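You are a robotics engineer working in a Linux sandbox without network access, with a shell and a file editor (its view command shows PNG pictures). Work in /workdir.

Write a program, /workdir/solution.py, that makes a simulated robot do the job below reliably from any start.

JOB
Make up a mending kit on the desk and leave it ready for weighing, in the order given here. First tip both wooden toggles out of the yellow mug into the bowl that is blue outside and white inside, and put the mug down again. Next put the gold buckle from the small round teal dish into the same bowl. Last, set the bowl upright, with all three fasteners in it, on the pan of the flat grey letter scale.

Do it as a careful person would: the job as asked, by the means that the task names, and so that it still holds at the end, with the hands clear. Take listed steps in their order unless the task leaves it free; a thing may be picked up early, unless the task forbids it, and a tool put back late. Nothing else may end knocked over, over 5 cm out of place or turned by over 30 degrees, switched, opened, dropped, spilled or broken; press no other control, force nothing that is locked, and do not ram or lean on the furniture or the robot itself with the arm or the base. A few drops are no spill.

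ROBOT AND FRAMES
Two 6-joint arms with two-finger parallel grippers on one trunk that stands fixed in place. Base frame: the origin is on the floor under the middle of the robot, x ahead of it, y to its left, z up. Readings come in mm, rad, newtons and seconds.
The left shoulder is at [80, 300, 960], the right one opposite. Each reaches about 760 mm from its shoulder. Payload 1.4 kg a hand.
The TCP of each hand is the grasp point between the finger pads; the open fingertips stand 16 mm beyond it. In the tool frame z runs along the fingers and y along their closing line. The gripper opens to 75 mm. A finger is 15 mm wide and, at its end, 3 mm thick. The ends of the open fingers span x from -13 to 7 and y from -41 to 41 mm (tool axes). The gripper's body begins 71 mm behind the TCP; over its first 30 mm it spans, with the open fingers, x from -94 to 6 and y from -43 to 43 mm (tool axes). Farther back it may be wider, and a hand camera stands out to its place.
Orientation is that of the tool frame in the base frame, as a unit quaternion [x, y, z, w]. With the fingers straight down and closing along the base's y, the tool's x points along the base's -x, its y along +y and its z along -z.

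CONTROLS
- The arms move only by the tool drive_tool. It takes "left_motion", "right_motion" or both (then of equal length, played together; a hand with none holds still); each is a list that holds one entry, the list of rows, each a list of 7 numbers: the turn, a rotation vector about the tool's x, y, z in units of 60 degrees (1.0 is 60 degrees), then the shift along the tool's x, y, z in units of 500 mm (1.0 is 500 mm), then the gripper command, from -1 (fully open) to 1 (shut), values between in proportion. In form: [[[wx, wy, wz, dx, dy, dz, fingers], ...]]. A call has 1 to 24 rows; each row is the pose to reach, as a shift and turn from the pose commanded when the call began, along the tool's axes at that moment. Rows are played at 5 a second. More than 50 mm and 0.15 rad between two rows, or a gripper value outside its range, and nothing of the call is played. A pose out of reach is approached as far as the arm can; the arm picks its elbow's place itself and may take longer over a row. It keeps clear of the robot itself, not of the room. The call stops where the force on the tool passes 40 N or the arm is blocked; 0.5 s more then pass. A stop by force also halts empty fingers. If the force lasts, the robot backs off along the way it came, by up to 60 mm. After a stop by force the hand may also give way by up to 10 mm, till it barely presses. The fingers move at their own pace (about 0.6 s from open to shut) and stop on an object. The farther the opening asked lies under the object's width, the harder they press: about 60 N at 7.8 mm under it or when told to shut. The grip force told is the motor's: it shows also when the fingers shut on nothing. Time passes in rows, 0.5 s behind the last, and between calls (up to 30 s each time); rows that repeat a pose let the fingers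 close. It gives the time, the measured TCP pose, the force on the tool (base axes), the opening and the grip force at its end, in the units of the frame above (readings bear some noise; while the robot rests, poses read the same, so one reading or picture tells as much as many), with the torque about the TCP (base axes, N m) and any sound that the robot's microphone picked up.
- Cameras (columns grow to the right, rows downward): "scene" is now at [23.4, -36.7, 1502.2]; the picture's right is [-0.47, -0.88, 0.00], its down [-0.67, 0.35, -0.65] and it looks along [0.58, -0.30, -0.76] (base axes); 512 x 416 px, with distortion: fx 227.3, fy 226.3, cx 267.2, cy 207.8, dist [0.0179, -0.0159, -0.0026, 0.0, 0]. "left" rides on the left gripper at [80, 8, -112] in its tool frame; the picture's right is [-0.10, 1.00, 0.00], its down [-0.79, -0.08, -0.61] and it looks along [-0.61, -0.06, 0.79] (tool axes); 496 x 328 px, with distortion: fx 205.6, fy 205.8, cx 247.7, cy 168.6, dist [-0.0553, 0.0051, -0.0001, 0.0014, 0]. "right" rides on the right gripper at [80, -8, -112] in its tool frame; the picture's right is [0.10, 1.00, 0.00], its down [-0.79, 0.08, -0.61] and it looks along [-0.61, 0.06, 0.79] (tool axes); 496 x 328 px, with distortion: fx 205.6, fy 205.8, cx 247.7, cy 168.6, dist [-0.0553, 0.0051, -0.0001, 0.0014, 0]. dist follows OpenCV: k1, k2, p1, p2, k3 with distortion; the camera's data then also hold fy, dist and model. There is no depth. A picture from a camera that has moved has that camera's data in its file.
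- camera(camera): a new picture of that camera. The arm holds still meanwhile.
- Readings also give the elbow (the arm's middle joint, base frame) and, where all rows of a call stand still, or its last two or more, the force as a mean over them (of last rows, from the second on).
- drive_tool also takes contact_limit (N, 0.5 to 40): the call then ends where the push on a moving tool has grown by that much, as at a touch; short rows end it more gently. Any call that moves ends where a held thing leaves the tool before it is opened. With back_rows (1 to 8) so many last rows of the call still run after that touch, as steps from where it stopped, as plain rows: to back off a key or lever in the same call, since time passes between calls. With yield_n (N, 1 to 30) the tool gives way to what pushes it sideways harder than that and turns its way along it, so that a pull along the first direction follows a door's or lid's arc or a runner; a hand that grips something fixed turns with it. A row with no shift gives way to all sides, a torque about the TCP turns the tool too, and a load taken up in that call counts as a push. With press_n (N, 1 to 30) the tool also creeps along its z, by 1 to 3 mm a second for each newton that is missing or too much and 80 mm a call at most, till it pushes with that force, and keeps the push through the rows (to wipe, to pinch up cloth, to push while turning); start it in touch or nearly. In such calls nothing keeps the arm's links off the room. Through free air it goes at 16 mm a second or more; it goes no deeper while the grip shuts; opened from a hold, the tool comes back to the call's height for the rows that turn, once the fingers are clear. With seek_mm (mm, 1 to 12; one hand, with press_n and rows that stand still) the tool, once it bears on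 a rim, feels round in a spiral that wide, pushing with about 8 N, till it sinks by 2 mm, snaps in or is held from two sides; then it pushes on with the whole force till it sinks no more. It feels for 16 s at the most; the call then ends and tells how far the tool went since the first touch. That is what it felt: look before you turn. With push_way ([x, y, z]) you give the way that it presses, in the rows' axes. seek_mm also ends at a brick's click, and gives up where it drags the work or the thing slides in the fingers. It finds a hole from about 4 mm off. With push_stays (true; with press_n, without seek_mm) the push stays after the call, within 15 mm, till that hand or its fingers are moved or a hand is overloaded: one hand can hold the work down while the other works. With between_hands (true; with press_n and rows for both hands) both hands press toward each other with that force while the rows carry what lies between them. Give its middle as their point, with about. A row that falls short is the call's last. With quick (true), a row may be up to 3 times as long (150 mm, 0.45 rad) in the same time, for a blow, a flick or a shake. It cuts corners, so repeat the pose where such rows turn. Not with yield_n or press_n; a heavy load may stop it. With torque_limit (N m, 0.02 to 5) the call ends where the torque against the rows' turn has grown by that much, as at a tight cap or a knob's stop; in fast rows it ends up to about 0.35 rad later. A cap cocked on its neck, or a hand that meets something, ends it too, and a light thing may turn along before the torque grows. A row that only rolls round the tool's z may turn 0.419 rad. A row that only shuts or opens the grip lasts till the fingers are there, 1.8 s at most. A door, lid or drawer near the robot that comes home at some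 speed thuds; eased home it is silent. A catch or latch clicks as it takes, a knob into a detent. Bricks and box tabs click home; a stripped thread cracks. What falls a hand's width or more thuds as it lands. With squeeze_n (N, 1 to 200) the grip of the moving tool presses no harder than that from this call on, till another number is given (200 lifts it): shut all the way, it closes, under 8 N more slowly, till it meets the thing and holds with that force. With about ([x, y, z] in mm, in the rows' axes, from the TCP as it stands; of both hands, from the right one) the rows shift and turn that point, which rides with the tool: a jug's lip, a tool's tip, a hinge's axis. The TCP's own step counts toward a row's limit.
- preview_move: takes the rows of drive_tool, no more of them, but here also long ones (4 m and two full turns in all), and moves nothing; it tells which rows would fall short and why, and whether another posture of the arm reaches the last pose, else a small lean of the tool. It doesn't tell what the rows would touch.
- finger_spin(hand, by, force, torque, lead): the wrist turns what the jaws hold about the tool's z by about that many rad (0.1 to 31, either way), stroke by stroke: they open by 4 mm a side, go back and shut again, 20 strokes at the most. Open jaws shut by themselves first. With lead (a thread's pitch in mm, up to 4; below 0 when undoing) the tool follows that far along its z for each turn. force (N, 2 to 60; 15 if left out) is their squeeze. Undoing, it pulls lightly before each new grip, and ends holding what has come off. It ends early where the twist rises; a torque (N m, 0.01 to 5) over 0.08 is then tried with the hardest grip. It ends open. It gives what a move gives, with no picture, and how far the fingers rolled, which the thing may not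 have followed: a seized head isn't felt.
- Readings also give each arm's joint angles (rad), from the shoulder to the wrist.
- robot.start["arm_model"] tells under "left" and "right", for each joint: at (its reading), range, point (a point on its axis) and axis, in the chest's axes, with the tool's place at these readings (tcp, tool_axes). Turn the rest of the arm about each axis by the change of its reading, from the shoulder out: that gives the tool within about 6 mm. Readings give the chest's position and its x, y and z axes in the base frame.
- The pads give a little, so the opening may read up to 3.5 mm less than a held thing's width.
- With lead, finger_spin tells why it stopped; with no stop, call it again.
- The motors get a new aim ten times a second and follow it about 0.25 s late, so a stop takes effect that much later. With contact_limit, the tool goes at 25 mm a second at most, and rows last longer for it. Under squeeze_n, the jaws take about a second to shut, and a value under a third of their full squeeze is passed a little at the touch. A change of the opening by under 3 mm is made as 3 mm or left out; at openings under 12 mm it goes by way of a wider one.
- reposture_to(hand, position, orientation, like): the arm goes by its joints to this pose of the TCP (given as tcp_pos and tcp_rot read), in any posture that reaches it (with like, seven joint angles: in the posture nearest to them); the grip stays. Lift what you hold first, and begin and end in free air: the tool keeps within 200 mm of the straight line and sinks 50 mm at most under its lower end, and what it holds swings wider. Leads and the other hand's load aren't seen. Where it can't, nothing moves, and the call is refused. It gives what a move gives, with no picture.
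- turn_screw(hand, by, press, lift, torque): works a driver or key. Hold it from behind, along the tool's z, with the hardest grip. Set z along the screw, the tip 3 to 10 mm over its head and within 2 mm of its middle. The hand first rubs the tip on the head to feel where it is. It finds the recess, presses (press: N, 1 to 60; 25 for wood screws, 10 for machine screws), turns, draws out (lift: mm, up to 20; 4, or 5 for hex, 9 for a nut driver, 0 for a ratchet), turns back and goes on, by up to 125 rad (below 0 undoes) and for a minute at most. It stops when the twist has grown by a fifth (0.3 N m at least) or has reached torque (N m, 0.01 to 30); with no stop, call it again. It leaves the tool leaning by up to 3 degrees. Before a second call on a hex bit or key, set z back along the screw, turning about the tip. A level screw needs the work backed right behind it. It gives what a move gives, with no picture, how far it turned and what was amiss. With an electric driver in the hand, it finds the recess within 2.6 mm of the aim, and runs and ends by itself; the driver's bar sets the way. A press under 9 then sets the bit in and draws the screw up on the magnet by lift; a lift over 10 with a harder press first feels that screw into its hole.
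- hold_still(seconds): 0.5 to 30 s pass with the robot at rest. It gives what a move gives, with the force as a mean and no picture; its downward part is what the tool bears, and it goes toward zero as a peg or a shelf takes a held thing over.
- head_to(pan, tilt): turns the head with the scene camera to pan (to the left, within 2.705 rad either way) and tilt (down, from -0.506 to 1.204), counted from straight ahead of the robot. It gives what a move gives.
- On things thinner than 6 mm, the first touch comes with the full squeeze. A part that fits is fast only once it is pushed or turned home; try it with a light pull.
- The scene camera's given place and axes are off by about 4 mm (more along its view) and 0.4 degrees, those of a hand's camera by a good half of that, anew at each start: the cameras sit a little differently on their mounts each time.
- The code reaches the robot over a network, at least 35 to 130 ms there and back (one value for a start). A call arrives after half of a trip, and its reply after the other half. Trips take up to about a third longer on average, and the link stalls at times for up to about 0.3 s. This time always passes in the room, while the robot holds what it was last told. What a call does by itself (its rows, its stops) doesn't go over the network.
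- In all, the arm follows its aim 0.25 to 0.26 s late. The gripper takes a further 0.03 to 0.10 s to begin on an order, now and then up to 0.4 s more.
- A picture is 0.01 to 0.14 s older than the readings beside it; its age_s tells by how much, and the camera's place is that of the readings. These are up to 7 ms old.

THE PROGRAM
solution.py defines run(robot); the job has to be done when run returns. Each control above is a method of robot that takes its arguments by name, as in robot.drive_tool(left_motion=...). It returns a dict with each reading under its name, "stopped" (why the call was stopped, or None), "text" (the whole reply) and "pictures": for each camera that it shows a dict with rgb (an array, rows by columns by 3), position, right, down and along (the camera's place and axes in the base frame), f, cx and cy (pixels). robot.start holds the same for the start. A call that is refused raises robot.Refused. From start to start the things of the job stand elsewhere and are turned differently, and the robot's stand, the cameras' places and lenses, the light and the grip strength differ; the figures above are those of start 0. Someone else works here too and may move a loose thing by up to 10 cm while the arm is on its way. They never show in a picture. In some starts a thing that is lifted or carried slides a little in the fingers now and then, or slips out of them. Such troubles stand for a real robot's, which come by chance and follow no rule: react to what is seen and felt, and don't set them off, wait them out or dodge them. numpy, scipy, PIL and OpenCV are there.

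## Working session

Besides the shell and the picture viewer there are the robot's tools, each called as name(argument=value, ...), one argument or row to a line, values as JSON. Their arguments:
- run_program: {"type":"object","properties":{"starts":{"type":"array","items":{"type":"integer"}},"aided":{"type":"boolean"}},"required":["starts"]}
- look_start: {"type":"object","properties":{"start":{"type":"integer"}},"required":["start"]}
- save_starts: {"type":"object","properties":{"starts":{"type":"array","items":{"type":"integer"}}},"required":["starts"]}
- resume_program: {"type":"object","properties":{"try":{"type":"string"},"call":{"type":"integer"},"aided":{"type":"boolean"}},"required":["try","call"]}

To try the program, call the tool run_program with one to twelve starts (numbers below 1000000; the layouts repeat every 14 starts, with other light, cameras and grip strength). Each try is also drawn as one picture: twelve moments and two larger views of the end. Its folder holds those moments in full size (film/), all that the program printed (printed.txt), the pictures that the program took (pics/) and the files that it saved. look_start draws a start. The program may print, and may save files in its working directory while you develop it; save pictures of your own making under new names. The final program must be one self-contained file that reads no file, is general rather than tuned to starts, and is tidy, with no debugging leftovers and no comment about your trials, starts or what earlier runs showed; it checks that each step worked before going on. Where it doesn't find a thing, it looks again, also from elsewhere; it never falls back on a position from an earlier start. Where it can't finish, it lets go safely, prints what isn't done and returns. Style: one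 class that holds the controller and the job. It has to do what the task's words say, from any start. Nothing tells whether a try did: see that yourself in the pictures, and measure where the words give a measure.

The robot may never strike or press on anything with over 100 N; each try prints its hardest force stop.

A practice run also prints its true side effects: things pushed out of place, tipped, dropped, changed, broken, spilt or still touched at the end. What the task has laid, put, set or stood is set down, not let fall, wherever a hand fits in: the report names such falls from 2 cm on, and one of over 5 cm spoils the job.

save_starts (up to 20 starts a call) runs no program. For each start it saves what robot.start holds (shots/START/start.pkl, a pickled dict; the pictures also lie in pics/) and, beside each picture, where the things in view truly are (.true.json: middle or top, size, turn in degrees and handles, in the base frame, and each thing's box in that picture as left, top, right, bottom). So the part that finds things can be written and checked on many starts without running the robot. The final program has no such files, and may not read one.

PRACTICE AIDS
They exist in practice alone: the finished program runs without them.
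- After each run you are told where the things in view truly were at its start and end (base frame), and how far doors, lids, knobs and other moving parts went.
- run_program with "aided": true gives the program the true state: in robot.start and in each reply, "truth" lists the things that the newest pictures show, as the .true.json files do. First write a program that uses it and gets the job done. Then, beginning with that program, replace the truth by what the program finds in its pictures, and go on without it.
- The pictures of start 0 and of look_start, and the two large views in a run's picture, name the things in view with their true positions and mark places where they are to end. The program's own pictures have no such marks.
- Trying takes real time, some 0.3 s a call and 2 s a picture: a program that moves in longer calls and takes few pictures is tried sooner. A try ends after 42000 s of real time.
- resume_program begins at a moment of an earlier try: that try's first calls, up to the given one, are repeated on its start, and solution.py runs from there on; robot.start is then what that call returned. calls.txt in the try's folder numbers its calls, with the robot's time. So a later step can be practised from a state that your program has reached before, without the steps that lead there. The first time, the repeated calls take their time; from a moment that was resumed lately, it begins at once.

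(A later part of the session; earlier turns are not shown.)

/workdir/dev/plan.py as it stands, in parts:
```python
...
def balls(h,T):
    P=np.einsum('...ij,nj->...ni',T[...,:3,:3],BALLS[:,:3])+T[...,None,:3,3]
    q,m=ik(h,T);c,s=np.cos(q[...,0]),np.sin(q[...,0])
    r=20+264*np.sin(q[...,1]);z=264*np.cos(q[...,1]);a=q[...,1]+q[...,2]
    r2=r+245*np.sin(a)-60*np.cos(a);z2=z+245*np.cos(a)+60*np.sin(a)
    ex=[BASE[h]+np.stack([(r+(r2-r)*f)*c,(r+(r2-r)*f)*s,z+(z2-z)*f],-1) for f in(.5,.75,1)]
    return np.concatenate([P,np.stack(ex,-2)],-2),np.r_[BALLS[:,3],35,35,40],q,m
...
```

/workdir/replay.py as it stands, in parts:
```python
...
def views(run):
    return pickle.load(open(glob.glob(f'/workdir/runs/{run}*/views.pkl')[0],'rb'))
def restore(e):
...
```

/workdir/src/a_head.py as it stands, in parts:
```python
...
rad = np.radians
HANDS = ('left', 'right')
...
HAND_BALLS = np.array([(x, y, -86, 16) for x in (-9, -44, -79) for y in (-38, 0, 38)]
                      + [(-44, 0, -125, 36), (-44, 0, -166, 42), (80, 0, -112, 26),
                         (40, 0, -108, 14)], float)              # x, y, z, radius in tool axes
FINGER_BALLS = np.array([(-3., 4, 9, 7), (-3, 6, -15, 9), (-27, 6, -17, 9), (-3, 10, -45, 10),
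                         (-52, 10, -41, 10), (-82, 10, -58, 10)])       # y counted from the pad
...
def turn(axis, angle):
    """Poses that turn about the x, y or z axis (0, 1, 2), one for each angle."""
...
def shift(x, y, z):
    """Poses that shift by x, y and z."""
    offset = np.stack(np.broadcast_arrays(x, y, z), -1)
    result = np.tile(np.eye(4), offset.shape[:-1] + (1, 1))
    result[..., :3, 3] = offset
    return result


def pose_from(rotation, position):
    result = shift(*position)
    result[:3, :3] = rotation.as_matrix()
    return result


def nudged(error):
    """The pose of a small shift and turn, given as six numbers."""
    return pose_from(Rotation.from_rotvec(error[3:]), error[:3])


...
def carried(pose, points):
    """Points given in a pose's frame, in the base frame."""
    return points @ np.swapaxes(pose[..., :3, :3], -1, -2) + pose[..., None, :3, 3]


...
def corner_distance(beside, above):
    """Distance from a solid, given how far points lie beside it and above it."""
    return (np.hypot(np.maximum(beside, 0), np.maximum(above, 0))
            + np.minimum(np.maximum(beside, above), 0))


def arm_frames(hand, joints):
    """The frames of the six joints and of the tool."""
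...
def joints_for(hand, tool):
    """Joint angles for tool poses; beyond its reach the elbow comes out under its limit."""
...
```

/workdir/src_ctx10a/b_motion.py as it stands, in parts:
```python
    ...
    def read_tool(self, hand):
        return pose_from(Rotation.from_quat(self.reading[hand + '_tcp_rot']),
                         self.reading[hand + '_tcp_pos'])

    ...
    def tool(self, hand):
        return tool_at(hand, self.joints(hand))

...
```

run_program(
  starts=[202,203,205,206,207],
  aided=true,
)

```text
start 202: the program ran to its end; ended at 269 s after 167 calls; force stops 0; side effects: none; picture: runs/037_start202/film.png
truly, at the start (base frame, mm): mug middle [507.0, -137.0, 807.0], turned 179.0 degrees; cereal bowl middle [488.0, 23.0, 794.0], turned -25.0 degrees; belt buckle middle [533.0, 262.0, 766.0], turned 179.0 degrees; letter scale pan top [736.0, -60.0, 778.0], turned 179.0 degrees; trinket dish middle [533.0, 262.0, 771.0], turned 179.0 degrees; ink pad middle [516.0, -518.0, 766.0], turned -91.0 degrees; rubber stamp middle [596.0, -519.0, 794.0], turned -91.0 degrees; flat battery middle [699.0, -397.0, 766.0], turned -178.0 degrees; thread spool middle [706.0, 408.0, 787.0], turned -139.0 degrees; battery charger middle [736.0, -302.0, 776.0], turned -91.0 degrees; sewing machine switch middle [738.0, 393.0, 795.0], turned to -0.0 degrees (shut 0.0, open 20.0); sewing speed dial middle [752.0, 424.0, 875.0], turned to 0.0 degrees (shut 0.0, open 70.0); charger contact 3 middle [765.0, -314.0, 790.0], slid to -0.0 (shut 0.0, open 4.0); charger contact 2 middle [766.0, -292.0, 790.0], slid to -0.0 (shut 0.0, open 4.0); charger contact 4 middle [765.0, -336.0, 790.0], slid to -0.0 (shut 0.0, open 4.0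); charger contact 1 middle [766.0, -270.0, 790.0], slid to -0.0 (shut 0.0, open 4.0)
truly, at the end (base frame, mm): mug middle [501.0, -132.0, 807.0], turned 157.0 degrees; cereal bowl middle [725.0, -57.0, 812.0], turned -8.0 degrees; wooden toggle middle [718.0, -73.0, 791.0], turned 165.0 degrees; wooden toggle middle [700.0, -50.0, 796.0], turned 35.0 degrees; belt buckle middle [741.0, -54.0, 788.0], turned 91.0 degrees; letter scale pan top [736.0, -60.0, 778.0], turned 179.0 degrees; trinket dish middle [535.0, 263.0, 771.0], turned 179.0 degrees; ink pad middle [516.0, -518.0, 766.0], turned -91.0 degrees; rubber stamp middle [596.0, -519.0, 794.0], turned -91.0 degrees; thread spool middle [706.0, 408.0, 787.0], turned -139.0 degrees; battery charger middle [736.0, -302.0, 776.0], turned -91.0 degrees; sewing machine switch middle [738.0, 393.0, 795.0], turned to -0.0 degrees (shut 0.0, open 20.0); sewing speed dial middle [752.0, 424.0, 875.0], turned to 0.0 degrees (shut 0.0, open 70.0); empty bobbin middle [703.0, 488.0, 766.0], turned 179.0 degrees; stitch selector middle [752.0, 424.0, 965.0], turned to 0.0 degrees (shut 0.0, open 70.0); letter scale middle [737.0, -42.0, 769.0], turned 179.0 degrees
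truly, parts that move: sewing machine switch turns from 0 (shut) to 20 (open) degrees: -0 at the start, -0 to -0 on the way, -0 at the end; sewing speed dial turns from 0 (shut) to 70 (open) degrees: 0 at the start, 0 to 0 on the way, 0 at the end; charger contact 3 slides from 0 (shut) to 4 (open) mm: -0 at the start, -0 to -0 on the way, -0 at the end; charger contact 2 slides from 0 (shut) to 4 (open) mm: -0 at the start, -0 to -0 on the way, -0 at the end; charger contact 4 slides from 0 (shut) to 4 (open) mm: -0 at the start, -0 to -0 on the way, -0 at the end; charger contact 1 slides from 0 (shut) to 4 (open) mm: -0 at the start, -0 to -0 on the way, -0 at the end; letter scale tare button slides from 0 (shut) to 2 (open) mm: -0 at the start, -0 to -0 on the way, -0 at the end; stitch selector turns from 0 (shut) to 70 (open) degrees: 0 at the start, 0 to 0 on the way, 0 at the end
DROP mug row 9 [ 533. -138.  831.] tilt 3
Trouble: test drop
Trouble: the left arm stopped: stopped in row 7 (left hand): the held thing left the tool; the commanded pose is now the measured one
The mending kit stands on the scale.

start 203: the program ran to its end; ended at 215 s after 121 calls; force stops 0; side effects: mug tipped; picture: runs/037_start203/film.png
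truly, at the start (base frame, mm): mug middle [656.0, -133.0, 807.0], turned -129.0 degrees; cereal bowl middle [461.0, 7.0, 794.0], turned -136.0 degrees; belt buckle middle [355.0, 131.0, 766.0], turned -129.0 degrees; letter scale pan top [735.0, 96.0, 778.0], turned -129.0 degrees; sewing speed dial middle [360.0, 403.0, 875.0], turned to 0.0 degrees (shut 0.0, open 70.0); sewing machine switch middle [376.0, 372.0, 795.0], turned to -0.0 degrees (shut 0.0, open 20.0); thread spool middle [345.0, 357.0, 787.0], turned -86.0 degrees; stitch selector middle [360.0, 403.0, 965.0], turned to 0.0 degrees (shut 0.0, open 70.0); handwheel middle [460.0, 418.0, 975.0], turned to -0.0 degrees (shut 0.0, open 360.0); empty bobbin middle [279.0, 403.0, 766.0], turned -129.0 degrees; trinket dish middle [355.0, 131.0, 771.0], turned -129.0 degrees; sewing machine middle [299.0, 548.0, 926.0], turned -39.0 degrees; letter scale tare button middle [619.0, 118.0, 779.0], slid to -0.0 (shut 0.0, open 2.0); stapler middle [721.0, 363.0, 776.0], turned -119.0 degrees; stapler arm middle [720.0, 362.0, 801.0], turned to -0.0 degrees (shut 0.0, open 9.0); bobbin cover middle [149.0, 576.0, 830.0], slid to 0.0 (shut 0.0, open 28.0)
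truly, at the end (base frame, mm): mug middle [565.0, -141.0, 791.0], turned -83.0 degrees; cereal bowl middle [461.0, 7.0, 794.0], turned -136.0 degrees; belt buckle middle [355.0, 131.0, 766.0], turned -129.0 degrees; letter scale pan top [735.0, 96.0, 778.0], turned -129.0 degrees; sewing machine switch middle [376.0, 372.0, 795.0], turned to -0.0 degrees (shut 0.0, open 20.0); thread spool middle [345.0, 357.0, 787.0], turned -86.0 degrees; sewing speed dial middle [360.0, 403.0, 875.0], turned to 0.0 degrees (shut 0.0, open 70.0); stitch selector middle [360.0, 403.0, 965.0], turned to 0.0 degrees (shut 0.0, open 70.0); trinket dish middle [355.0, 131.0, 771.0], turned -129.0 degrees; handwheel middle [460.0, 418.0, 975.0], turned to -0.0 degrees (shut 0.0, open 360.0); empty bobbin middle [279.0, 403.0, 766.0], turned -129.0 degrees; sewing machine middle [299.0, 548.0, 926.0], turned -39.0 degrees; letter scale tare button middle [619.0, 118.0, 779.0], slid to -0.0 (shut 0.0, open 2.0); stapler middle [721.0, 363.0, 776.0], turned -119.0 degrees; stapler arm middle [720.0, 362.0, 801.0], turned to -0.0 degrees (shut 0.0, open 9.0); letter scale middle [721.0, 107.0, 769.0], turned -129.0 degrees
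truly, parts that move: sewing speed dial turns from 0 (shut) to 70 (open) degrees: 0 at the start, 0 to 0 on the way, 0 at the end; sewing machine switch turns from 0 (shut) to 20 (open) degrees: -0 at the start, -0 to -0 on the way, -0 at the end; stitch selector turns from 0 (shut) to 70 (open) degrees: 0 at the start, 0 to 0 on the way, 0 at the end; handwheel turns from 0 (shut) to 360 (open) degrees: -0 at the start, -0 to -0 on the way, -0 at the end; letter scale tare button slides from 0 (shut) to 2 (open) mm: -0 at the start, -0 to -0 on the way, -0 at the end; stapler arm turns from 0 (shut) to 9 (open) degrees: -0 at the start, -0 to -0 on the way, -0 at the end; bobbin cover slides from 0 (shut) to 28 (open) mm: 0 at the start, 0 to 0 on the way, 0 at the end; charger contact 1 slides from 0 (shut) to 4 (open) mm: -0 at the start, -0 to -0 on the way, -0 at the end
DROP mug row 10 [ 656. -112.  835.] tilt 1
Trouble: test drop
Trouble: the right hand cannot get at the mug
Trouble: the right hand cannot get at the mug
Trouble: the left hand cannot get at the mug
Trouble: the left hand cannot get at the mug
Trouble: the left hand cannot get at the mug
Not done: tip both toggles into the bowl; stand the mug on the desk; put the buckle into the bowl; set the bowl on the scale

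start 205: the program ran to its end; ended at 241 s after 197 calls; force stops 3, the hardest at 58 N; side effects: mug tipped; toggle on the floor; sewer is still touched; sewer wheel is still touched; picture: runs/037_start205/film.png
truly, at the start (base frame, mm): mug middle [646.0, -177.0, 807.0], turned -128.0 degrees; cereal bowl middle [514.0, -92.0, 794.0], turned 26.0 degrees; belt buckle middle [343.0, 85.0, 766.0], turned -128.0 degrees; letter scale pan top [722.0, 53.0, 778.0], turned -128.0 degrees; handwheel middle [445.0, 373.0, 975.0], turned to -0.0 degrees (shut 0.0, open 360.0); sewing machine switch middle [361.0, 327.0, 795.0], turned to -0.0 degrees (shut 0.0, open 20.0); sewing speed dial middle [344.0, 357.0, 875.0], turned to 0.0 degrees (shut 0.0, open 70.0); thread spool middle [330.0, 311.0, 787.0], turned -85.0 degrees; stapler arm middle [706.0, 319.0, 801.0], turned to -0.0 degrees (shut 0.0, open 9.0); stapler middle [706.0, 320.0, 776.0], turned -118.0 degrees; sewing machine cord middle [573.0, 521.0, 775.0]; empty bobbin middle [264.0, 357.0, 766.0], turned -128.0 degrees; letter scale tare button middle [607.0, 74.0, 779.0], slid to -0.0 (shut 0.0, open 2.0); sewing machine middle [282.0, 501.0, 926.0], turned -38.0 degrees; trinket dish middle [343.0, 85.0, 771.0], turned -128.0 degrees; sewing machine plug middle [665.0, 592.0, 870.0], turned -38.0 degrees
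truly, at the end (base frame, mm): mug middle [381.0, -943.0, 31.0], turned -10.0 degrees; cereal bowl middle [512.0, -91.0, 794.0], turned 26.0 degrees; belt buckle middle [343.0, 85.0, 766.0], turned -128.0 degrees; letter scale pan top [722.0, 53.0, 778.0], turned -128.0 degrees; handwheel middle [445.0, 373.0, 975.0], turned to 21.4 degrees (shut 0.0, open 360.0); sewing machine switch middle [361.0, 327.0, 795.0], turned to -0.0 degrees (shut 0.0, open 20.0); sewing speed dial middle [344.0, 357.0, 875.0], turned to 0.0 degrees (shut 0.0, open 70.0); stitch selector middle [344.0, 357.0, 965.0], turned to 0.0 degrees (shut 0.0, open 70.0); thread spool middle [330.0, 311.0, 787.0], turned -85.0 degrees; stapler arm middle [706.0, 319.0, 801.0], turned to -0.0 degrees (shut 0.0, open 9.0); stapler middle [706.0, 320.0, 776.0], turned -118.0 degrees; sewing machine cord middle [573.0, 521.0, 775.0]; empty bobbin middle [264.0, 357.0, 766.0], turned -128.0 degrees; sewing machine middle [282.0, 501.0, 926.0], turned -38.0 degrees; letter scale tare button middle [607.0, 74.0, 779.0], slid to -0.0 (shut 0.0, open 2.0); trinket dish middle [343.0, 85.0, 771.0], turned -128.0 degrees
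truly, parts that move: handwheel turns from 0 (shut) to 360 (open) degrees: -0 at the start, -0 to 21.4 on the way, 21.4 at the end; sewing machine switch turns from 0 (shut) to 20 (open) degrees: -0 at the start, -0 to -0 on the way, -0 at the end; sewing speed dial turns from 0 (shut) to 70 (open) degrees: 0 at the start, 0 to 0 on the way, 0 at the end; stapler arm turns from 0 (shut) to 9 (open) degrees: -0 at the start, -0 to -0 on the way, -0 at the end; letter scale tare button slides from 0 (shut) to 2 (open) mm: -0 at the start, -0 to -0 on the way, -0 at the end; stitch selector turns from 0 (shut) to 70 (open) degrees: 0 at the start, 0 to 0 on the way, 0 at the end; winder spindle turns from 0 (shut) to 360 (open) degrees: 0 at the start, 0 to 0 on the way, 0 at the end
DROP mug row 18 [ 632. -168.  846.] tilt 40
Trouble: test drop
Trouble: the mug does not show from close by
Trouble: the left arm stopped: stopped in row 4 (left hand): the force on the tool passed its limit at 55 N (the readings are from after the stop); the commanded pose is now the measured one
Trouble: the left arm stopped: stopped in row 4 (left hand): the force on the tool passed its limit at 58 N (the readings are from after the stop); the commanded pose is now the measured one
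Trouble: the mug does not show from close by
Trouble: the left arm stopped: stopped in row 4 (left hand): the force on the tool passed its limit at 40 N (the readings are from after the stop); the commanded pose is now the measured one
Not done: tip both toggles into the bowl; stand the mug on the desk; put the buckle into the bowl; set the bowl on the scale

start 206: the program ran to its end; ended at 213 s after 114 calls; force stops 0; side effects: mug tipped; picture: runs/037_start206/film.png
truly, at the start (base frame, mm): mug middle [437.0, -206.0, 807.0], turned -175.0 degrees; cereal bowl middle [433.0, -18.0, 794.0], turned -139.0 degrees; belt buckle middle [417.0, 194.0, 766.0], turned -175.0 degrees; letter scale pan top [656.0, -103.0, 778.0], turned -175.0 degrees; trinket dish middle [417.0, 194.0, 771.0], turned -175.0 degrees; thread spool middle [571.0, 359.0, 787.0], turned -132.0 degrees; sewing machine switch middle [604.0, 347.0, 795.0], turned to -0.0 degrees (shut 0.0, open 20.0); stitch selector middle [615.0, 380.0, 965.0], turned to 0.0 degrees (shut 0.0, open 70.0); handwheel middle [696.0, 319.0, 975.0], turned to -0.0 degrees (shut 0.0, open 360.0); battery charger middle [684.0, -343.0, 776.0], turned -85.0 degrees; ink pad middle [491.0, -583.0, 766.0], turned -85.0 degrees; charger contact 1 middle [710.0, -308.0, 790.0], slid to -0.0 (shut 0.0, open 4.0); charger contact 2 middle [712.0, -329.0, 790.0], slid to -0.0 (shut 0.0, open 4.0); charger contact 3 middle [714.0, -351.0, 790.0], slid to -0.0 (shut 0.0, open 4.0); winder spindle middle [689.0, 391.0, 1033.0], turned to 0.0 degrees (shut 0.0, open 360.0); charger contact 4 middle [716.0, -373.0, 790.0], slid to -0.0 (shut 0.0, open 4.0)
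truly, at the end (base frame, mm): mug middle [443.0, -177.0, 816.0], turned -59.0 degrees; cereal bowl middle [433.0, -18.0, 794.0], turned -139.0 degrees; belt buckle middle [417.0, 194.0, 766.0], turned -175.0 degrees; letter scale pan top [656.0, -103.0, 778.0], turned -175.0 degrees; trinket dish middle [417.0, 194.0, 771.0], turned -175.0 degrees; thread spool middle [571.0, 359.0, 787.0], turned -132.0 degrees; sewing machine switch middle [604.0, 347.0, 795.0], turned to -0.0 degrees (shut 0.0, open 20.0); sewing speed dial middle [615.0, 380.0, 875.0], turned to 0.0 degrees (shut 0.0, open 70.0); empty bobbin middle [559.0, 438.0, 766.0], turned -175.0 degrees; handwheel middle [696.0, 319.0, 975.0], turned to -0.0 degrees (shut 0.0, open 360.0); battery charger middle [684.0, -343.0, 776.0], turned -85.0 degrees; letter scale middle [654.0, -85.0, 769.0], turned -175.0 degrees; letter scale tare button middle [591.0, -5.0, 779.0], slid to -0.0 (shut 0.0, open 2.0); flat battery middle [658.0, -441.0, 766.0], turned -171.0 degrees; winder spindle middle [689.0, 391.0, 1033.0], turned to 0.0 degrees (shut 0.0, open 360.0); ink pad middle [491.0, -583.0, 766.0], turned -85.0 degrees
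truly, parts that move: sewing machine switch turns from 0 (shut) to 20 (open) degrees: -0 at the start, -0 to -0 on the way, -0 at the end; stitch selector turns from 0 (shut) to 70 (open) degrees: 0 at the start, 0 to 0 on the way, 0 at the end; handwheel turns from 0 (shut) to 360 (open) degrees: -0 at the start, -0 to -0 on the way, -0 at the end; charger contact 1 slides from 0 (shut) to 4 (open) mm: -0 at the start, -0 to -0 on the way, -0 at the end; charger contact 2 slides from 0 (shut) to 4 (open) mm: -0 at the start, -0 to -0 on the way, -0 at the end; charger contact 3 slides from 0 (shut) to 4 (open) mm: -0 at the start, -0 to -0 on the way, -0 at the end; winder spindle turns from 0 (shut) to 360 (open) degrees: 0 at the start, 0 to 0 on the way, 0 at the end; charger contact 4 slides from 0 (shut) to 4 (open) mm: -0 at the start, -0 to -0 on the way, -0 at the end
Trouble: the right arm stopped: stopped in row 10 (right hand): the held thing left the tool; the commanded pose is now the measured one
Trouble: the right hand cannot get at the mug
Trouble: the left hand cannot get at the mug
Trouble: the left hand cannot get at the mug
Trouble: the left hand cannot get at the mug
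Trouble: the right hand cannot get at the mug
Not done: tip both toggles into the bowl; stand the mug on the desk; put the buckle into the bowl; set the bowl on the scale

start 207: the program ran to its end; ended at 308 s after 187 calls; force stops 0; side effects: mug tipped; picture: runs/037_start207/film.png
truly, at the start (base frame, mm): mug middle [599.0, -284.0, 807.0], turned -139.0 degrees; cereal bowl middle [457.0, -132.0, 794.0], turned 114.0 degrees; belt buckle middle [351.0, 30.0, 766.0], turned -139.0 degrees; letter scale pan top [718.0, -74.0, 778.0], turned -139.0 degrees; sewing speed dial middle [405.0, 297.0, 875.0], turned to 0.0 degrees (shut 0.0, open 70.0); sewing machine switch middle [416.0, 264.0, 795.0], turned to -0.0 degrees (shut 0.0, open 20.0); handwheel middle [507.0, 294.0, 975.0], turned to -0.0 degrees (shut 0.0, open 360.0); stitch selector middle [405.0, 297.0, 965.0], turned to 0.0 degrees (shut 0.0, open 70.0); thread spool middle [382.0, 255.0, 787.0], turned -97.0 degrees; empty bobbin middle [326.0, 312.0, 766.0], turned -139.0 degrees; trinket dish middle [351.0, 30.0, 771.0], turned -139.0 degrees; sewing machine middle [372.0, 451.0, 926.0], turned -49.0 degrees; letter scale tare button middle [608.0, -31.0, 779.0], slid to -0.0 (shut 0.0, open 2.0); stapler arm middle [752.0, 191.0, 801.0], turned to -0.0 degrees (shut 0.0, open 9.0); stapler middle [753.0, 192.0, 776.0], turned -129.0 degrees; sewing machine cord middle [661.0, 414.0, 775.0]
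truly, at the end (base frame, mm): mug middle [626.0, -330.0, 791.0], turned -132.0 degrees; cereal bowl middle [456.0, -131.0, 794.0], turned 114.0 degrees; belt buckle middle [351.0, 30.0, 766.0], turned -139.0 degrees; letter scale pan top [718.0, -74.0, 778.0], turned -139.0 degrees; sewing machine switch middle [416.0, 264.0, 795.0], turned to -0.0 degrees (shut 0.0, open 20.0); thread spool middle [382.0, 255.0, 787.0], turned -97.0 degrees; handwheel middle [507.0, 294.0, 975.0], turned to 93.9 degrees (shut 0.0, open 360.0); trinket dish middle [351.0, 30.0, 771.0], turned -139.0 degrees; empty bobbin middle [326.0, 312.0, 766.0], turned -139.0 degrees; letter scale tare button middle [608.0, -31.0, 779.0], slid to -0.0 (shut 0.0, open 2.0); sewing machine middle [372.0, 451.0, 926.0], turned -49.0 degrees; stapler middle [753.0, 192.0, 776.0], turned -129.0 degrees; stapler arm middle [752.0, 191.0, 801.0], turned to -0.0 degrees (shut 0.0, open 9.0); letter scale middle [706.0, -60.0, 769.0], turned -139.0 degrees; sewing machine cord middle [662.0, 414.0, 775.0]; sewing machine plug middle [765.0, 466.0, 870.0], turned -49.0 degrees
truly, parts that move: sewing speed dial turns from 0 (shut) to 70 (open) degrees: 0 at the start, 0 to 0 on the way, 0 at the end; sewing machine switch turns from 0 (shut) to 20 (open) degrees: -0 at the start, -0 to -0 on the way, -0 at the end; handwheel turns from 0 (shut) to 360 (open) degrees: -0 at the start, -0 to 144.1 on the way, 93.9 at the end; stitch selector turns from 0 (shut) to 70 (open) degrees: 0 at the start, 0 to 0 on the way, 0 at the end; letter scale tare button slides from 0 (shut) to 2 (open) mm: -0 at the start, -0 to -0 on the way, -0 at the end; stapler arm turns from 0 (shut) to 9 (open) degrees: -0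 at the start, -0 to -0 on the way, -0 at the end; bobbin cover slides from 0 (shut) to 28 (open) mm: 0 at the start, 0 to 0 on the way, 0 at the end; needle bar slides from 0 (shut) to 22 (open) mm: 2.8 at the start, 2.8 to 8 on the way, 8 at the end
DROP mug row 17 [ 551. -247.  840.] tilt 40
Trouble: test drop
Trouble: the right hand cannot get at the mug
Trouble: the left hand cannot get at the mug
Trouble: the left hand cannot get at the mug
Trouble: the left hand cannot get at the mug
Trouble: the left hand cannot get at the mug
Not done: tip both toggles into the bowl; stand the mug on the desk; put the buckle into the bowl; set the bowl on the scale
```

```bash
cd /workdir; sed -n '1,/LET GO/p' runs/037_start206/log.txt | cut -c1-150 | tail -12; grep -h FALLEN runs/037_start20[367]/log.txt | awk 'NR%5==1' | cut -c1-130 | head -14; cat > t_tmp.py <<'E'
from replay import *
for run in ('037_start205','037_start207'):
    L=pickle.load(open(f'runs/{run}/log.pkl','rb'));w=0;c=0
    for i,(n,kw,o) in enumerate(L):
        if n!='drive_tool':continue
        t=[t for t in o.get('truth') or [] if t['name']=='handwheel']
        if t and abs(t[0]['now']-w)>3 or o.get('stopped'):
            if t:w=t[0]['now']
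            c+=1
            if c>3:break
            for j in (i-2,i-1,i):
                if L[j][0]!='drive_tool':continue
                o=L[j][2];h='left';T=pose_from(Rotation.from_quat(o[h+'_tcp_rot']),o[h+'_tcp_pos'])
                print(run,j+1,list(L[j][1])[0],len(list(L[j][1].values())[0][0]),T[:3,3].round(),np.degrees(joints_for(h,T)).round(),arm_frames(h,joints_for(h,T))[3][:3,3].round(),w)
    print([t for t in views(run)[0][5] if t['name'] in('handwheel','sewing machine')])
    print(np.degrees(restore(views(run)[0]).home['left']).round())
E
python3 t_tmp.py
```

```text
#9 fingers right 46 -> 46.1 err [-1.9 -0.2 -1.3] -> [-1.8 -0.5 -0.9] F [0.8, -0.5, -2.0]
#10 settle right [-0.  -0.3 -1.3] -> [-0.  -0.3 -1.3] in 0 tcp [ 388. -212.  820.]
#11 look right: bowl[-4. -1.] mug[-3. -0.]+1deg (mugness 0.94)
#12 settle right [2.  1.2 0.2] -> [2.  1.2 0.2] in 0 tcp [ 390. -210.  821.]
#13 fingers right 0 -> 13.1 err [2.  1.2 0.2] -> [ 1.9  1.3 -0.2] F [-0.1, 1.1, 1.4]
  INHAND #14 mug tilt-off -0 loc [-17.  -2.  46.] w 13.1
#15 GAUGE [-1.  0.  2.] [-1. -1. -1.] tcp at [64. -0. 60.] [0.98] tilt 1 true 0
#15 settle right [1.  0.6 0.5] -> [1.  0.6 0.5] in 0 tcp [ 389. -211.  847.]
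  offsets right [ 0.2  0.8 -0.1 -0.3 -0.2 -2.5] lean 52 w 13.1
  STOP 17 clock: 21.7 | left_tcp_pos: [394.0, 299.6, 890.7] | left_tcp_rot: [0.006, 1.0, 0.004, -0.005] | left_wrist_force: [-0.1, -0.1, -0.1] | left_
  INHAND #17 mug tilt-off 58 loc [54. 56. 82.] w 0.0
LET GO 17
  FALLEN 27 scene True -0.81[ 548. -120.][  3.  84. -57.] 1.00 [([565.0, -141.0, 791.0], 89)]
  FALLEN 64 right True -0.85[ 548. -130.][-177.   95.   57.] 0.99 [([565.0, -141.0, 791.0], 89)]
  FALLEN 105 scene True -0.80[ 549. -125.][  3.  84. -57.] 1.00 [([565.0, -141.0, 791.0], 89)]
  FALLEN 46 scene True -0.81[ 444. -177.][ 38.  75. -57.] 1.00 [([443.0, -177.0, 816.0], 89)]
  FALLEN 92 left True -0.85[ 437. -181.][ 31. 125. -57.] 1.00 [([443.0, -177.0, 816.0], 89)]
  FALLEN 32 scene False -0.87[ 625. -315.][-45.  85. -57.] 0.21 [([626.0, -330.0, 791.0], 89)]
  FALLEN 77 right True -0.84[ 628. -319.][-42.  86. -57.] 1.00 [([626.0, -330.0, 791.0], 89)]
  FALLEN 98 scene False -0.91[ 632. -343.][ 38.  83. -57.] 0.24 [([626.0, -330.0, 791.0], 89)]
  FALLEN 139 right True -0.84[ 623. -326.][-43.  88. -57.] 1.00 [([626.0, -330.0, 791.0], 89)]
  FALLEN 160 scene False -0.91[ 629. -322.][-45.  80. -57.] 0.33 [([626.0, -330.0, 791.0], 89)]
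037_start205 95 left_motion 6 [503. 328. 907.] [ 3. 53. 43. 82. -0. -0.] [ 541.  329. 1149.] 0.0
037_start205 118 left_motion 6 [505. 329. 909.] [ 4. 54. 42. 82.  1. -1.] [ 541.  334. 1151.] 3.0
037_start205 120 left_motion 2 [505. 329. 909.] [ 4. 54. 42. 82.  1. -1.] [ 542.  334. 1151.] 16.9
037_start205 121 left_motion 8 [567. 335. 945.] [ 4. 62. 18. 84.  1. -1.] [ 542.  335. 1188.] 16.9
037_start205 122 left_motion 10 [505. 326. 872.] [ 4. 51. 55. 71.  1. -2.] [ 537.  331. 1114.] 16.9
[{'name': 'handwheel', 'centre': [445.0, 373.0, 975.0], 'handles': [[446.0, 373.0, 975.0]], 'moves': 'turns', 'axis': [0.79, -0.62, 0.0], 'pivot': [443.0, 374.0, 975.0], 'now': -0.0, 'shut_open': [0.0, 360.0]}, {'name': 'sewing machine', 'centre': [282.0, 501.0, 926.0], 'size': [390.0, 170.0, 332.0], 'yaw': -38.0, 'tilt': 0, 'foot_top_z': [760.0, 1092.0]}]
[ 0. 52. 55. 72.  0. -0.]
037_start207 38 left_motion 4 [514. 217. 880.] [ -6.  52.  52.  71.   9. -15.] [ 539.  251. 1119.] 48.2
037_start207 38 left_motion 4 [514. 217. 880.] [ -6.  52.  52.  71.   9. -15.] [ 539.  251. 1119.] 99.6
037_start207 39 left_motion 8 [539. 250. 880.] [ -3.  63.  32.  80.   6. -13.] [ 563.  275. 1121.] 99.6
037_start207 42 left_motion 7 [533. 244. 874.] [ -4.  53.  51.  68.   4. -13.] [ 543.  265. 1116.] 82.8
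[{'name': 'handwheel', 'centre': [507.0, 294.0, 975.0], 'handles': [[508.0, 293.0, 975.0]], 'moves': 'turns', 'axis': [0.65, -0.76, 0.0], 'pivot': [506.0, 295.0, 975.0], 'now': -0.0, 'shut_open': [0.0, 360.0]}, {'name': 'sewing machine', 'centre': [372.0, 451.0, 926.0], 'size': [390.0, 170.0, 332.0], 'yaw': -49.0, 'tilt': 0, 'foot_top_z': [760.0, 1092.0]}]
[-12.  51.  52.  77.   0. -13.]
```

```bash
cd /workdir && cat > t_sew.py <<'E'
from replay import *
finger = FINGER_BALLS + (0, 37, 0, 0);balls=np.vstack([HAND_BALLS,finger,finger*(1,-1,1,1)])
def gap(T,M):
    *f,tool=arm_frames('left',joints_for('left',T))
    P=np.vstack([carried(tool,balls[:,:3]),f[3][:3,3],(f[2]+f[3])[:3,3]/2,f[2][:3,3],(f[2]+f[1])[:3,3]/2]);r=np.r_[balls[:,3],42,45,45,45]
    x,y,z=carried(np.linalg.inv(M),P).T
    return (corner_distance(np.maximum(np.abs(x-8)-203,np.abs(y)-85),z-1030)-r).min()
o_=[]
for d in [d for p in sys.argv[1:] for d in sorted(glob.glob(f'runs/{p}*/log.pkl'))]:
    L=pickle.load(open(d,'rb'));M=None
    for n,kw,o in L:
        for t in o.get('truth') or []:
            if t['name']=='sewing machine':M=shift(*t['centre'][:2],0)@turn(2,rad(t['yaw']))
    if M is None:continue
    k=restore(views(d.split('/')[1])[0]);S=k.read_tool('left');home=k.home['left'][0];g=[(999,0)];g0=gap(S,M);near=[g0]
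    for i,(n,kw,o) in enumerate(L):
        if n=='drive_tool' and 'left_motion' in kw:
            for r in np.array(kw['left_motion'][0]):
                P=S@nudged(np.r_[r[3:6]*500,r[:3]*rad(60)])
                if abs(joints_for('left',P)[0]-home)>rad(20) or np.linalg.norm((P-k.read_tool('left'))[:3,3])>200:g.append((gap(P,M).round(),i+1))
                else:near.append(gap(P,M))
            S=pose_from(Rotation.from_quat(o['left_tcp_rot']),o['left_tcp_pos'])
    o_.append('%s:%.0f/%.0f/%.0f#%d'%(d[5:8]+d[13:-8].replace('t','_'),g0,min(near),*min(g)))
print(*o_)
E
python3 t_sew.py 026 028 029 03
```

```text
026_142:7/7/999#0 026_145:23/23/999#0 026_147:-5/-5/67#78 026_149:-7/-7/59#88 026_158:107/40/38#63 028_151:11/11/48#157 028_152:3/3/56#110 028_154:8/8/50#91 028_155:21/21/61#179 029_161:-7/-7/71#82 029_163:-6/-6/46#82 029_164:116/59/122#55 029_165:11/11/999#0 029_166:0/0/53#118 029_168:9/9/999#0 029_169:21/21/57#87 029_170:6/6/999#0 029_171:239/118/119#47 031_163:-6/-6/88#2 031_164:116/61/123#18 031_170:6/6/62#10 032_172:107/103/113#7 032_173:25/25/999#0 032_175:-7/-7/97#36 032_177:-7/-7/999#0 032_178:117/117/137#26 033_183:21/21/66#78 033_184:6/6/60#51 033_185:239/143/145#54 033_186:107/86/113#7 033_189:-7/-7/65#59 033_192:117/117/135#64 034_186:107/43/42#251 034_200:107/46/18#130 034_214:107/44/44#80 035_196:9/9/999#0 035_198:5/5/40#122 035_199:239/140/143#74 035_201:24/24/45#70 035_228:107/44/43#136 036_198:5/5/61#58 037_203:-4/-4/94#60 037_205:-7/-23/999#0 037_206:116/116/134#91 037_207:11/-57/96#116
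```

```bash
cd /workdir && sed -n '/def plan_leaning/,/def plan_buckle/p' src_ctx9a/d_plan.py; sed -n '/def tip_toggles/,/def lay_buckle/p' src_ctx9a/e_job.py; sed -n '/fingers left 0/,/LET GO/p' runs/033_start181/log.txt | cut -c1-120 | head -14; cat t_mock.py | cut -c1-220
```

```text
    def plan_leaning(self, hand):
        """The lifted mug is turned toward tipping where it is, low over the desk."""
        first = self.plan_tipping(hand, self.grasp(hand))[1][0]
        tools = tool_at(hand, np.linspace(self.joints(hand), joints_for(hand, first), 20))
        middles = tools @ self.held[hand][1] @ shift(0, 0, 60)
        upright = middles[:, 2, 2]
        tools = (shift(*(middles[0] - middles)[:, :3, 3].T) @ shift(0, 0, 55 * (1 - upright))
                 @ tools)[:, None]
        return cheapest(self.strain(hand, tools, self.held[hand])
                        + 20 * np.abs(upright - np.cos(rad(38))), tools)

    def plan_tipping(self, hand, grasp):
        """Tipping the mug over the bowl, toward whichever bearing the wrist allows."""
        bearing, lip, rise = combinations(rad(np.arange(0, 360, 10)), rad(np.arange(-30, 31, 15)),
                                          np.arange(0, 69, 17.))
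        lip = wrapped(lip + bearing_of(grasp[:, 2]))
        ways = np.array([bearing, lip, rise])[..., None]
        tools = tipping_poses(self.things['bowl'], *ways) @ grasp
        load = 'mug', np.linalg.inv(grasp)
        joints = joints_for(hand, tools[:, ::3])
        standing = joints_for(hand, self.things['mug'] @ grasp)
        halfway = tool_at(hand, (joints[:, 0] + standing) / 2) @ load[1]
        way = np.linalg.norm((tools[:, 0] @ load[1] - self.things['mug'])[:, :2, 3], axis=1)
        return cheapest(self.strain(hand, tools[:, ::3], load, ['bowl']) + rise / 25 + way / 140
                        + 0.3 * np.linalg.norm(joints[:, 0] - standing, axis=1)
                        + 0.3 * (np.diff(joints, axis=1) ** 2).sum((1, 2))
                        + IMPOSSIBLE * (halfway[:, 2, 2] < np.cos(TILTS[0]))
                        + IMPOSSIBLE * (np.abs(lip) < rad(60)), tools)

    def plan_buckle(self, hand):
    def tip_toggles(self):
        self.require('mug', 'bowl')
        hand = self.pick_up('mug', self.plan_mug)
        self.go_by(hand, self.plan_leaning)
        self.look('scene')
        tools = self.close_in(hand, 'bowl', lambda hand: self.plan_tipping(hand, self.grasp(hand)))
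        joints = joints_for(hand, tools)
        self.follow(hand, joints, pause=5)
        self.follow(hand, joints[::-2])
        self.put_back(hand)

    def lay_buckle(self):
#16 fingers left 0 -> 13.7 err [1.2 0.4 0.1] -> [ 0.6  1.  -0.3] F [-2.1, 4.2, 0.5]
  INHAND #17 mug tilt-off -0 loc [-17.  -1.  48.] w 13.7
#18 GAUGE [ 2. -0. -0.] [-0. -2.  0.] tcp at [67.  0. 60.] [0.96] tilt 2 true 0
#18 settle left [ 2.3  2.1 -2.4] -> [ 2.3  2.1 -2.4] in 0 tcp [ 414. -144.  844.]
  offsets left [ 0.2  1.1  0.1 -1.2 -1.7 -0.1] lean 52 w 13.7
#20 look scene: scale[-4. -3.] (scale 0.78)
  STOP 21 clock: 29.5 | left_tcp_pos: [439.7, -33.1, 964.5] | left_tcp_rot: [-0.455, 0.877, -0.144, 0.049] | left_wrist_
  SOUND 21 heard: thud
  INHAND #21 mug tilt-off -49 loc [153. 446. 759.] w 0.0
LET GO 21
#22 fingers left 0 -> 0.0 err [0. 0. 0.] -> [0. 0. 0.] F [0.3, -1.0, -0.3]
#27 look scene: bowl[-3.  0.] dish[-1. -1.] scale[-1.  0.] (scale 0.93)
#28 look left: bowl[-4.  3.] dish[-1.  3.]
#29 look right: bowl[-4.  2.]
# kinematic dry run: perfect robot, perfect sight; checks planning code paths
import sys,pickle,time,numpy as np,cv2,types
exec(''.join(open(f'src/{f}.py').read() for f in('a_head','b_motion','c_see','d_plan','e_job')))
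from truth import truth
np.set_printoptions(precision=0,suppress=True,linewidth=200)
class Mock:
    Refused=type('Refused',(Exception,),{})
    def __init__(s,d): s.start=d;s.r={k:v for k,v in d.items() if k!='pictures'};s.n=0;s.rows=0;s.worst=1e9
    def reposture_to(s,**kw): return s.r
    def drive_tool(s,**kw):
        for h in HANDS:
            if h+'_motion' in kw:
                rows=np.array(kw[h+'_motion'][0]);assert 1<=len(rows)<=24
                T0=pose_from(Rotation.from_quat(s.r[h+'_tcp_rot']),s.r[h+'_tcp_pos']) if not hasattr(s,h) else getattr(s,h)
                for r in rows:
                    T=T0@pose_from(Rotation.from_rotvec(r[:3]*rad(60)),r[3:6]*500);q=joints_for(h,T)
                    q=q+s.k.sag(h,q,s.k.held[h]); s.trace.append((h,q,s.k.held[h]))
                setattr(s,h,T);T=tool_at(h,q);s.r=dict(s.r);s.r[h+'_tcp_pos']=T[:3,3];s.r[h+'_tcp_rot']=Rotation.from_matrix(T[:3,:3]).as_quat()
                s.r[h+'_gripper_width']=max((1-rows[-1,6])*37.5,13);s.n+=1;s.rows+=len(rows)
        s.r['stopped']=None;s.r['text']='';return s.r
class K(MendingKit):
    def look(s,camera,everywhere=False): return dict(name=camera,seen={'mug','bowl','dish','scale','buckle'})
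    def find_buckle(s,v): return True
    def gauge(s,h): pass
    def touch_down(s,h): s.slide(h,shift(0,0,-7)@s.aimed_tool(h))
    def plan_upending(s,h):
        c,t=MendingKit.plan_upending(s,h);c2,t2=s.plan_laying(h);L=lambda t:np.degrees(np.arccos(-t[...,2,2])).round();s.o+=f' (grasp {np.degrees(np.arcsin(-s.tool(h)[2,0])):.0f} up {c:.0f} {L(t)} z{t[0,2,3]-760:.0f} lay
    def close_in(s,h,n,p):
        t=MendingKit.close_in(s,h,n,p)
        if s.held[h] and s.held[h][0]=='mug':
            m=t@s.held[h][1];s.o+=' {tip cost %.1f tilt %.0f lipz %.0f way %.0f}'%(p(h)[0],np.degrees(np.arccos(m[-1][2,2])),carried(m[-1],ring(39,95))[:,2].min()-760,np.linalg.norm((m[0]-s.things['mug'])[:2,3]))
        return t
    def bowl_contents(s,v): return 2,True
    def pick_up(s,n,p):
        h=MendingKit.pick_up(s,n,p);s.o+=f' {n}:{h}';return h
    def travel(s,h,g):
        s.robot.trace.clear();MendingKit.travel(s,h,g)
        tr=s.robot.trace;gap=min(s.clearance(h,q,l) for h,q,l in tr[3:]) if len(tr)>3 else 99;m=min(s.margin(h,q,l) for h,q,l in tr)
        top=max([(tool_at(h,q)@l[1])[2,3] for h,q,l in tr if l]+[0])
        s.o+=f' [{gap:.0f},{np.degrees(m):.0f}'+(f',z{top-760:.0f},n{len(tr)}' if top else '')+']'
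def kit(s):
    d=pickle.load(open(f'shots/{s}/start.pkl','rb'));t=truth(s);R=Mock(d);R.trace=[]
    k=K(R);R.k=k;k.o=''
    k.things=dict(mug=shift(*t['mug'],DESK)@turn(2,t['yaw']),bowl=shift(*t['bowl'],DESK),dish=shift(*t['dish'],DESK),scale=shift(*t['scale'],778)@turn(2,t['yaw']+np.pi/2))
    b=t['all']['belt buckle'];k.things['buckle']=shift(*b['centre'][:2],764)@turn(2,rad(b['yaw']));return k
if __name__=='__main__':
  for s in range(14):
    k=kit(s);t0=time.time();k.run();print(s,k.o,k.robot.n,k.robot.rows,f'{time.time()-t0:.1f}s')
```

```bash
cd /workdir && cat > t_slide.py <<'E'
# how well each kind of hold kept its thing: jumps of the thing in the tool, and losses
from replay import *
N={'mug':'mug','bowl':'cereal bowl','buckle':'belt buckle'}
cnt={}
for d in [d for p in sys.argv[1:] for d in sorted(glob.glob(f'runs/{p}*/log.pkl'))]:
    L=pickle.load(open(d,'rb'));hold=None
    for i,(n,kw,o) in enumerate(L):
        if n!='drive_tool' or not o.get('truth'):continue
        h=[x for x in HANDS if x+'_motion' in kw][0];shut=kw[h+'_motion'][0][-1][6]>.99
        T={t['name']:t for t in o['truth']};tool=pose_from(Rotation.from_quat(o[h+'_tcp_rot']),o[h+'_tcp_pos']);w=o[h+'_gripper_width']
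        if not shut: hold=None;continue
        if hold is None:
            if w<2:continue
            name='buckle' if w>20 else min(('mug','bowl'),key=lambda a:np.linalg.norm(tool[:3,3]-T[N[a]]['centre'])-(50 if a=='mug' else 72) if N[a] in T else 999)
            hold=dict(name=name,loc=None,w=w,tilt=0);cnt[name]=cnt.get(name,0)+1
        if hold.get('gone'):continue
        t=T.get(N[hold['name']])
        if 'left the tool' in (o['stopped'] or '') or w<1.5:
            print(d[5:17],i+1,hold['name'],'LOST w',hold['w'],w,'tilt before',hold['tilt']);hold['gone']=1;continue
        if t is None:continue
        loc=np.linalg.solve(tool,np.r_[t['centre'],1])[:3]
        if hold['loc'] is not None and (np.linalg.norm(loc-hold['loc'])>9 or abs(w-hold['w'])>1.2):print(d[5:17],i+1,hold['name'],(loc-hold['loc']).round(),'w',hold['w'],w,'tilt',t.get('tilt'),'rows',len(kw[h+'_motion'][0]))
        hold.update(loc=loc,w=w,tilt=t.get('tilt'))
print(cnt)
E
python3 t_slide.py 021 022 023 025 026 027 028 029 03 > v/slides.txt; grep -c . v/slides.txt; grep -v "rows [0-9][0-9]\|rows [89]" v/slides.txt | grep -v "buckle \[" | cut -c1-90; grep " mug " v/slides.txt | awk '{for(i=1;i<=NF;i++)if($i=="w"){d=$(i+1)-$(i+2); if(d*d>1.4)print}}' | grep "rows [0-9][0-9]\|rows [89]"
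```

```text
195
021_start115 15 mug LOST w 13.5 0.0 tilt before 1
021_start115 130 bowl [10. -3.  0.] w 12.9 12.0 tilt 8 rows 6
023_start115 55 buckle LOST w 23.1 0.0 tilt before 66
023_start126 71 bowl [8. 2. 7.] w 11.6 9.2 tilt 4 rows 6
023_start128 20 mug LOST w 13.8 0.0 tilt before 0
023_start130 23 mug LOST w 11.6 0.0 tilt before 0
025_start144 16 mug [-0. -1.  6.] w 9.9 7.9 tilt 4 rows 6
028_start155 142 bowl LOST w 9.5 0.0 tilt before 1
029_start160 17 mug [14.  0. -2.] w 13.1 13.1 tilt 15 rows 6
029_start160 54 buckle LOST w 23.1 0.0 tilt before 58
029_start164 61 buckle LOST w 23.0 0.0 tilt before 80
029_start166 20 mug LOST w 13.7 0.0 tilt before 5
029_start167 24 mug [-5. -2. 10.] w 10.6 8.2 tilt 49 rows 3
031_start170 18 buckle LOST w 23.1 0.0 tilt before 1
033_start181 21 mug LOST w 13.7 0.0 tilt before 28
033_start186 23 mug [-13.  -1.  13.] w 11.9 6.6 tilt 16 rows 6
033_start186 59 mug [-9.  0. 12.] w 11.6 6.9 tilt 13 rows 6
034_start186 66 mug [-3. -2.  7.] w 9.6 7.3 tilt 6 rows 6
034_start186 184 mug [ 0. -0.  4.] w 8.9 7.6 tilt 3 rows 6
036_start198 110 bowl [22.  7. 21.] w 9.6 2.6 tilt 4 rows 6
037_start202 93 buckle LOST w 31.0 0.0 tilt before 0
037_start206 17 mug LOST w 13.1 0.0 tilt before 0
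{'mug': 94, 'buckle': 74, 'bowl': 66}
021_start116 28 mug [-3.  2.  4.] w 10.7 9.2 tilt 5 rows 14
029_start167 25 mug [-7. -3.  5.] w 8.2 6.5 tilt 85 rows 12
034_start186 24 mug [-6. -4. -1.] w 7.9 6.6 tilt 19 rows 13
```

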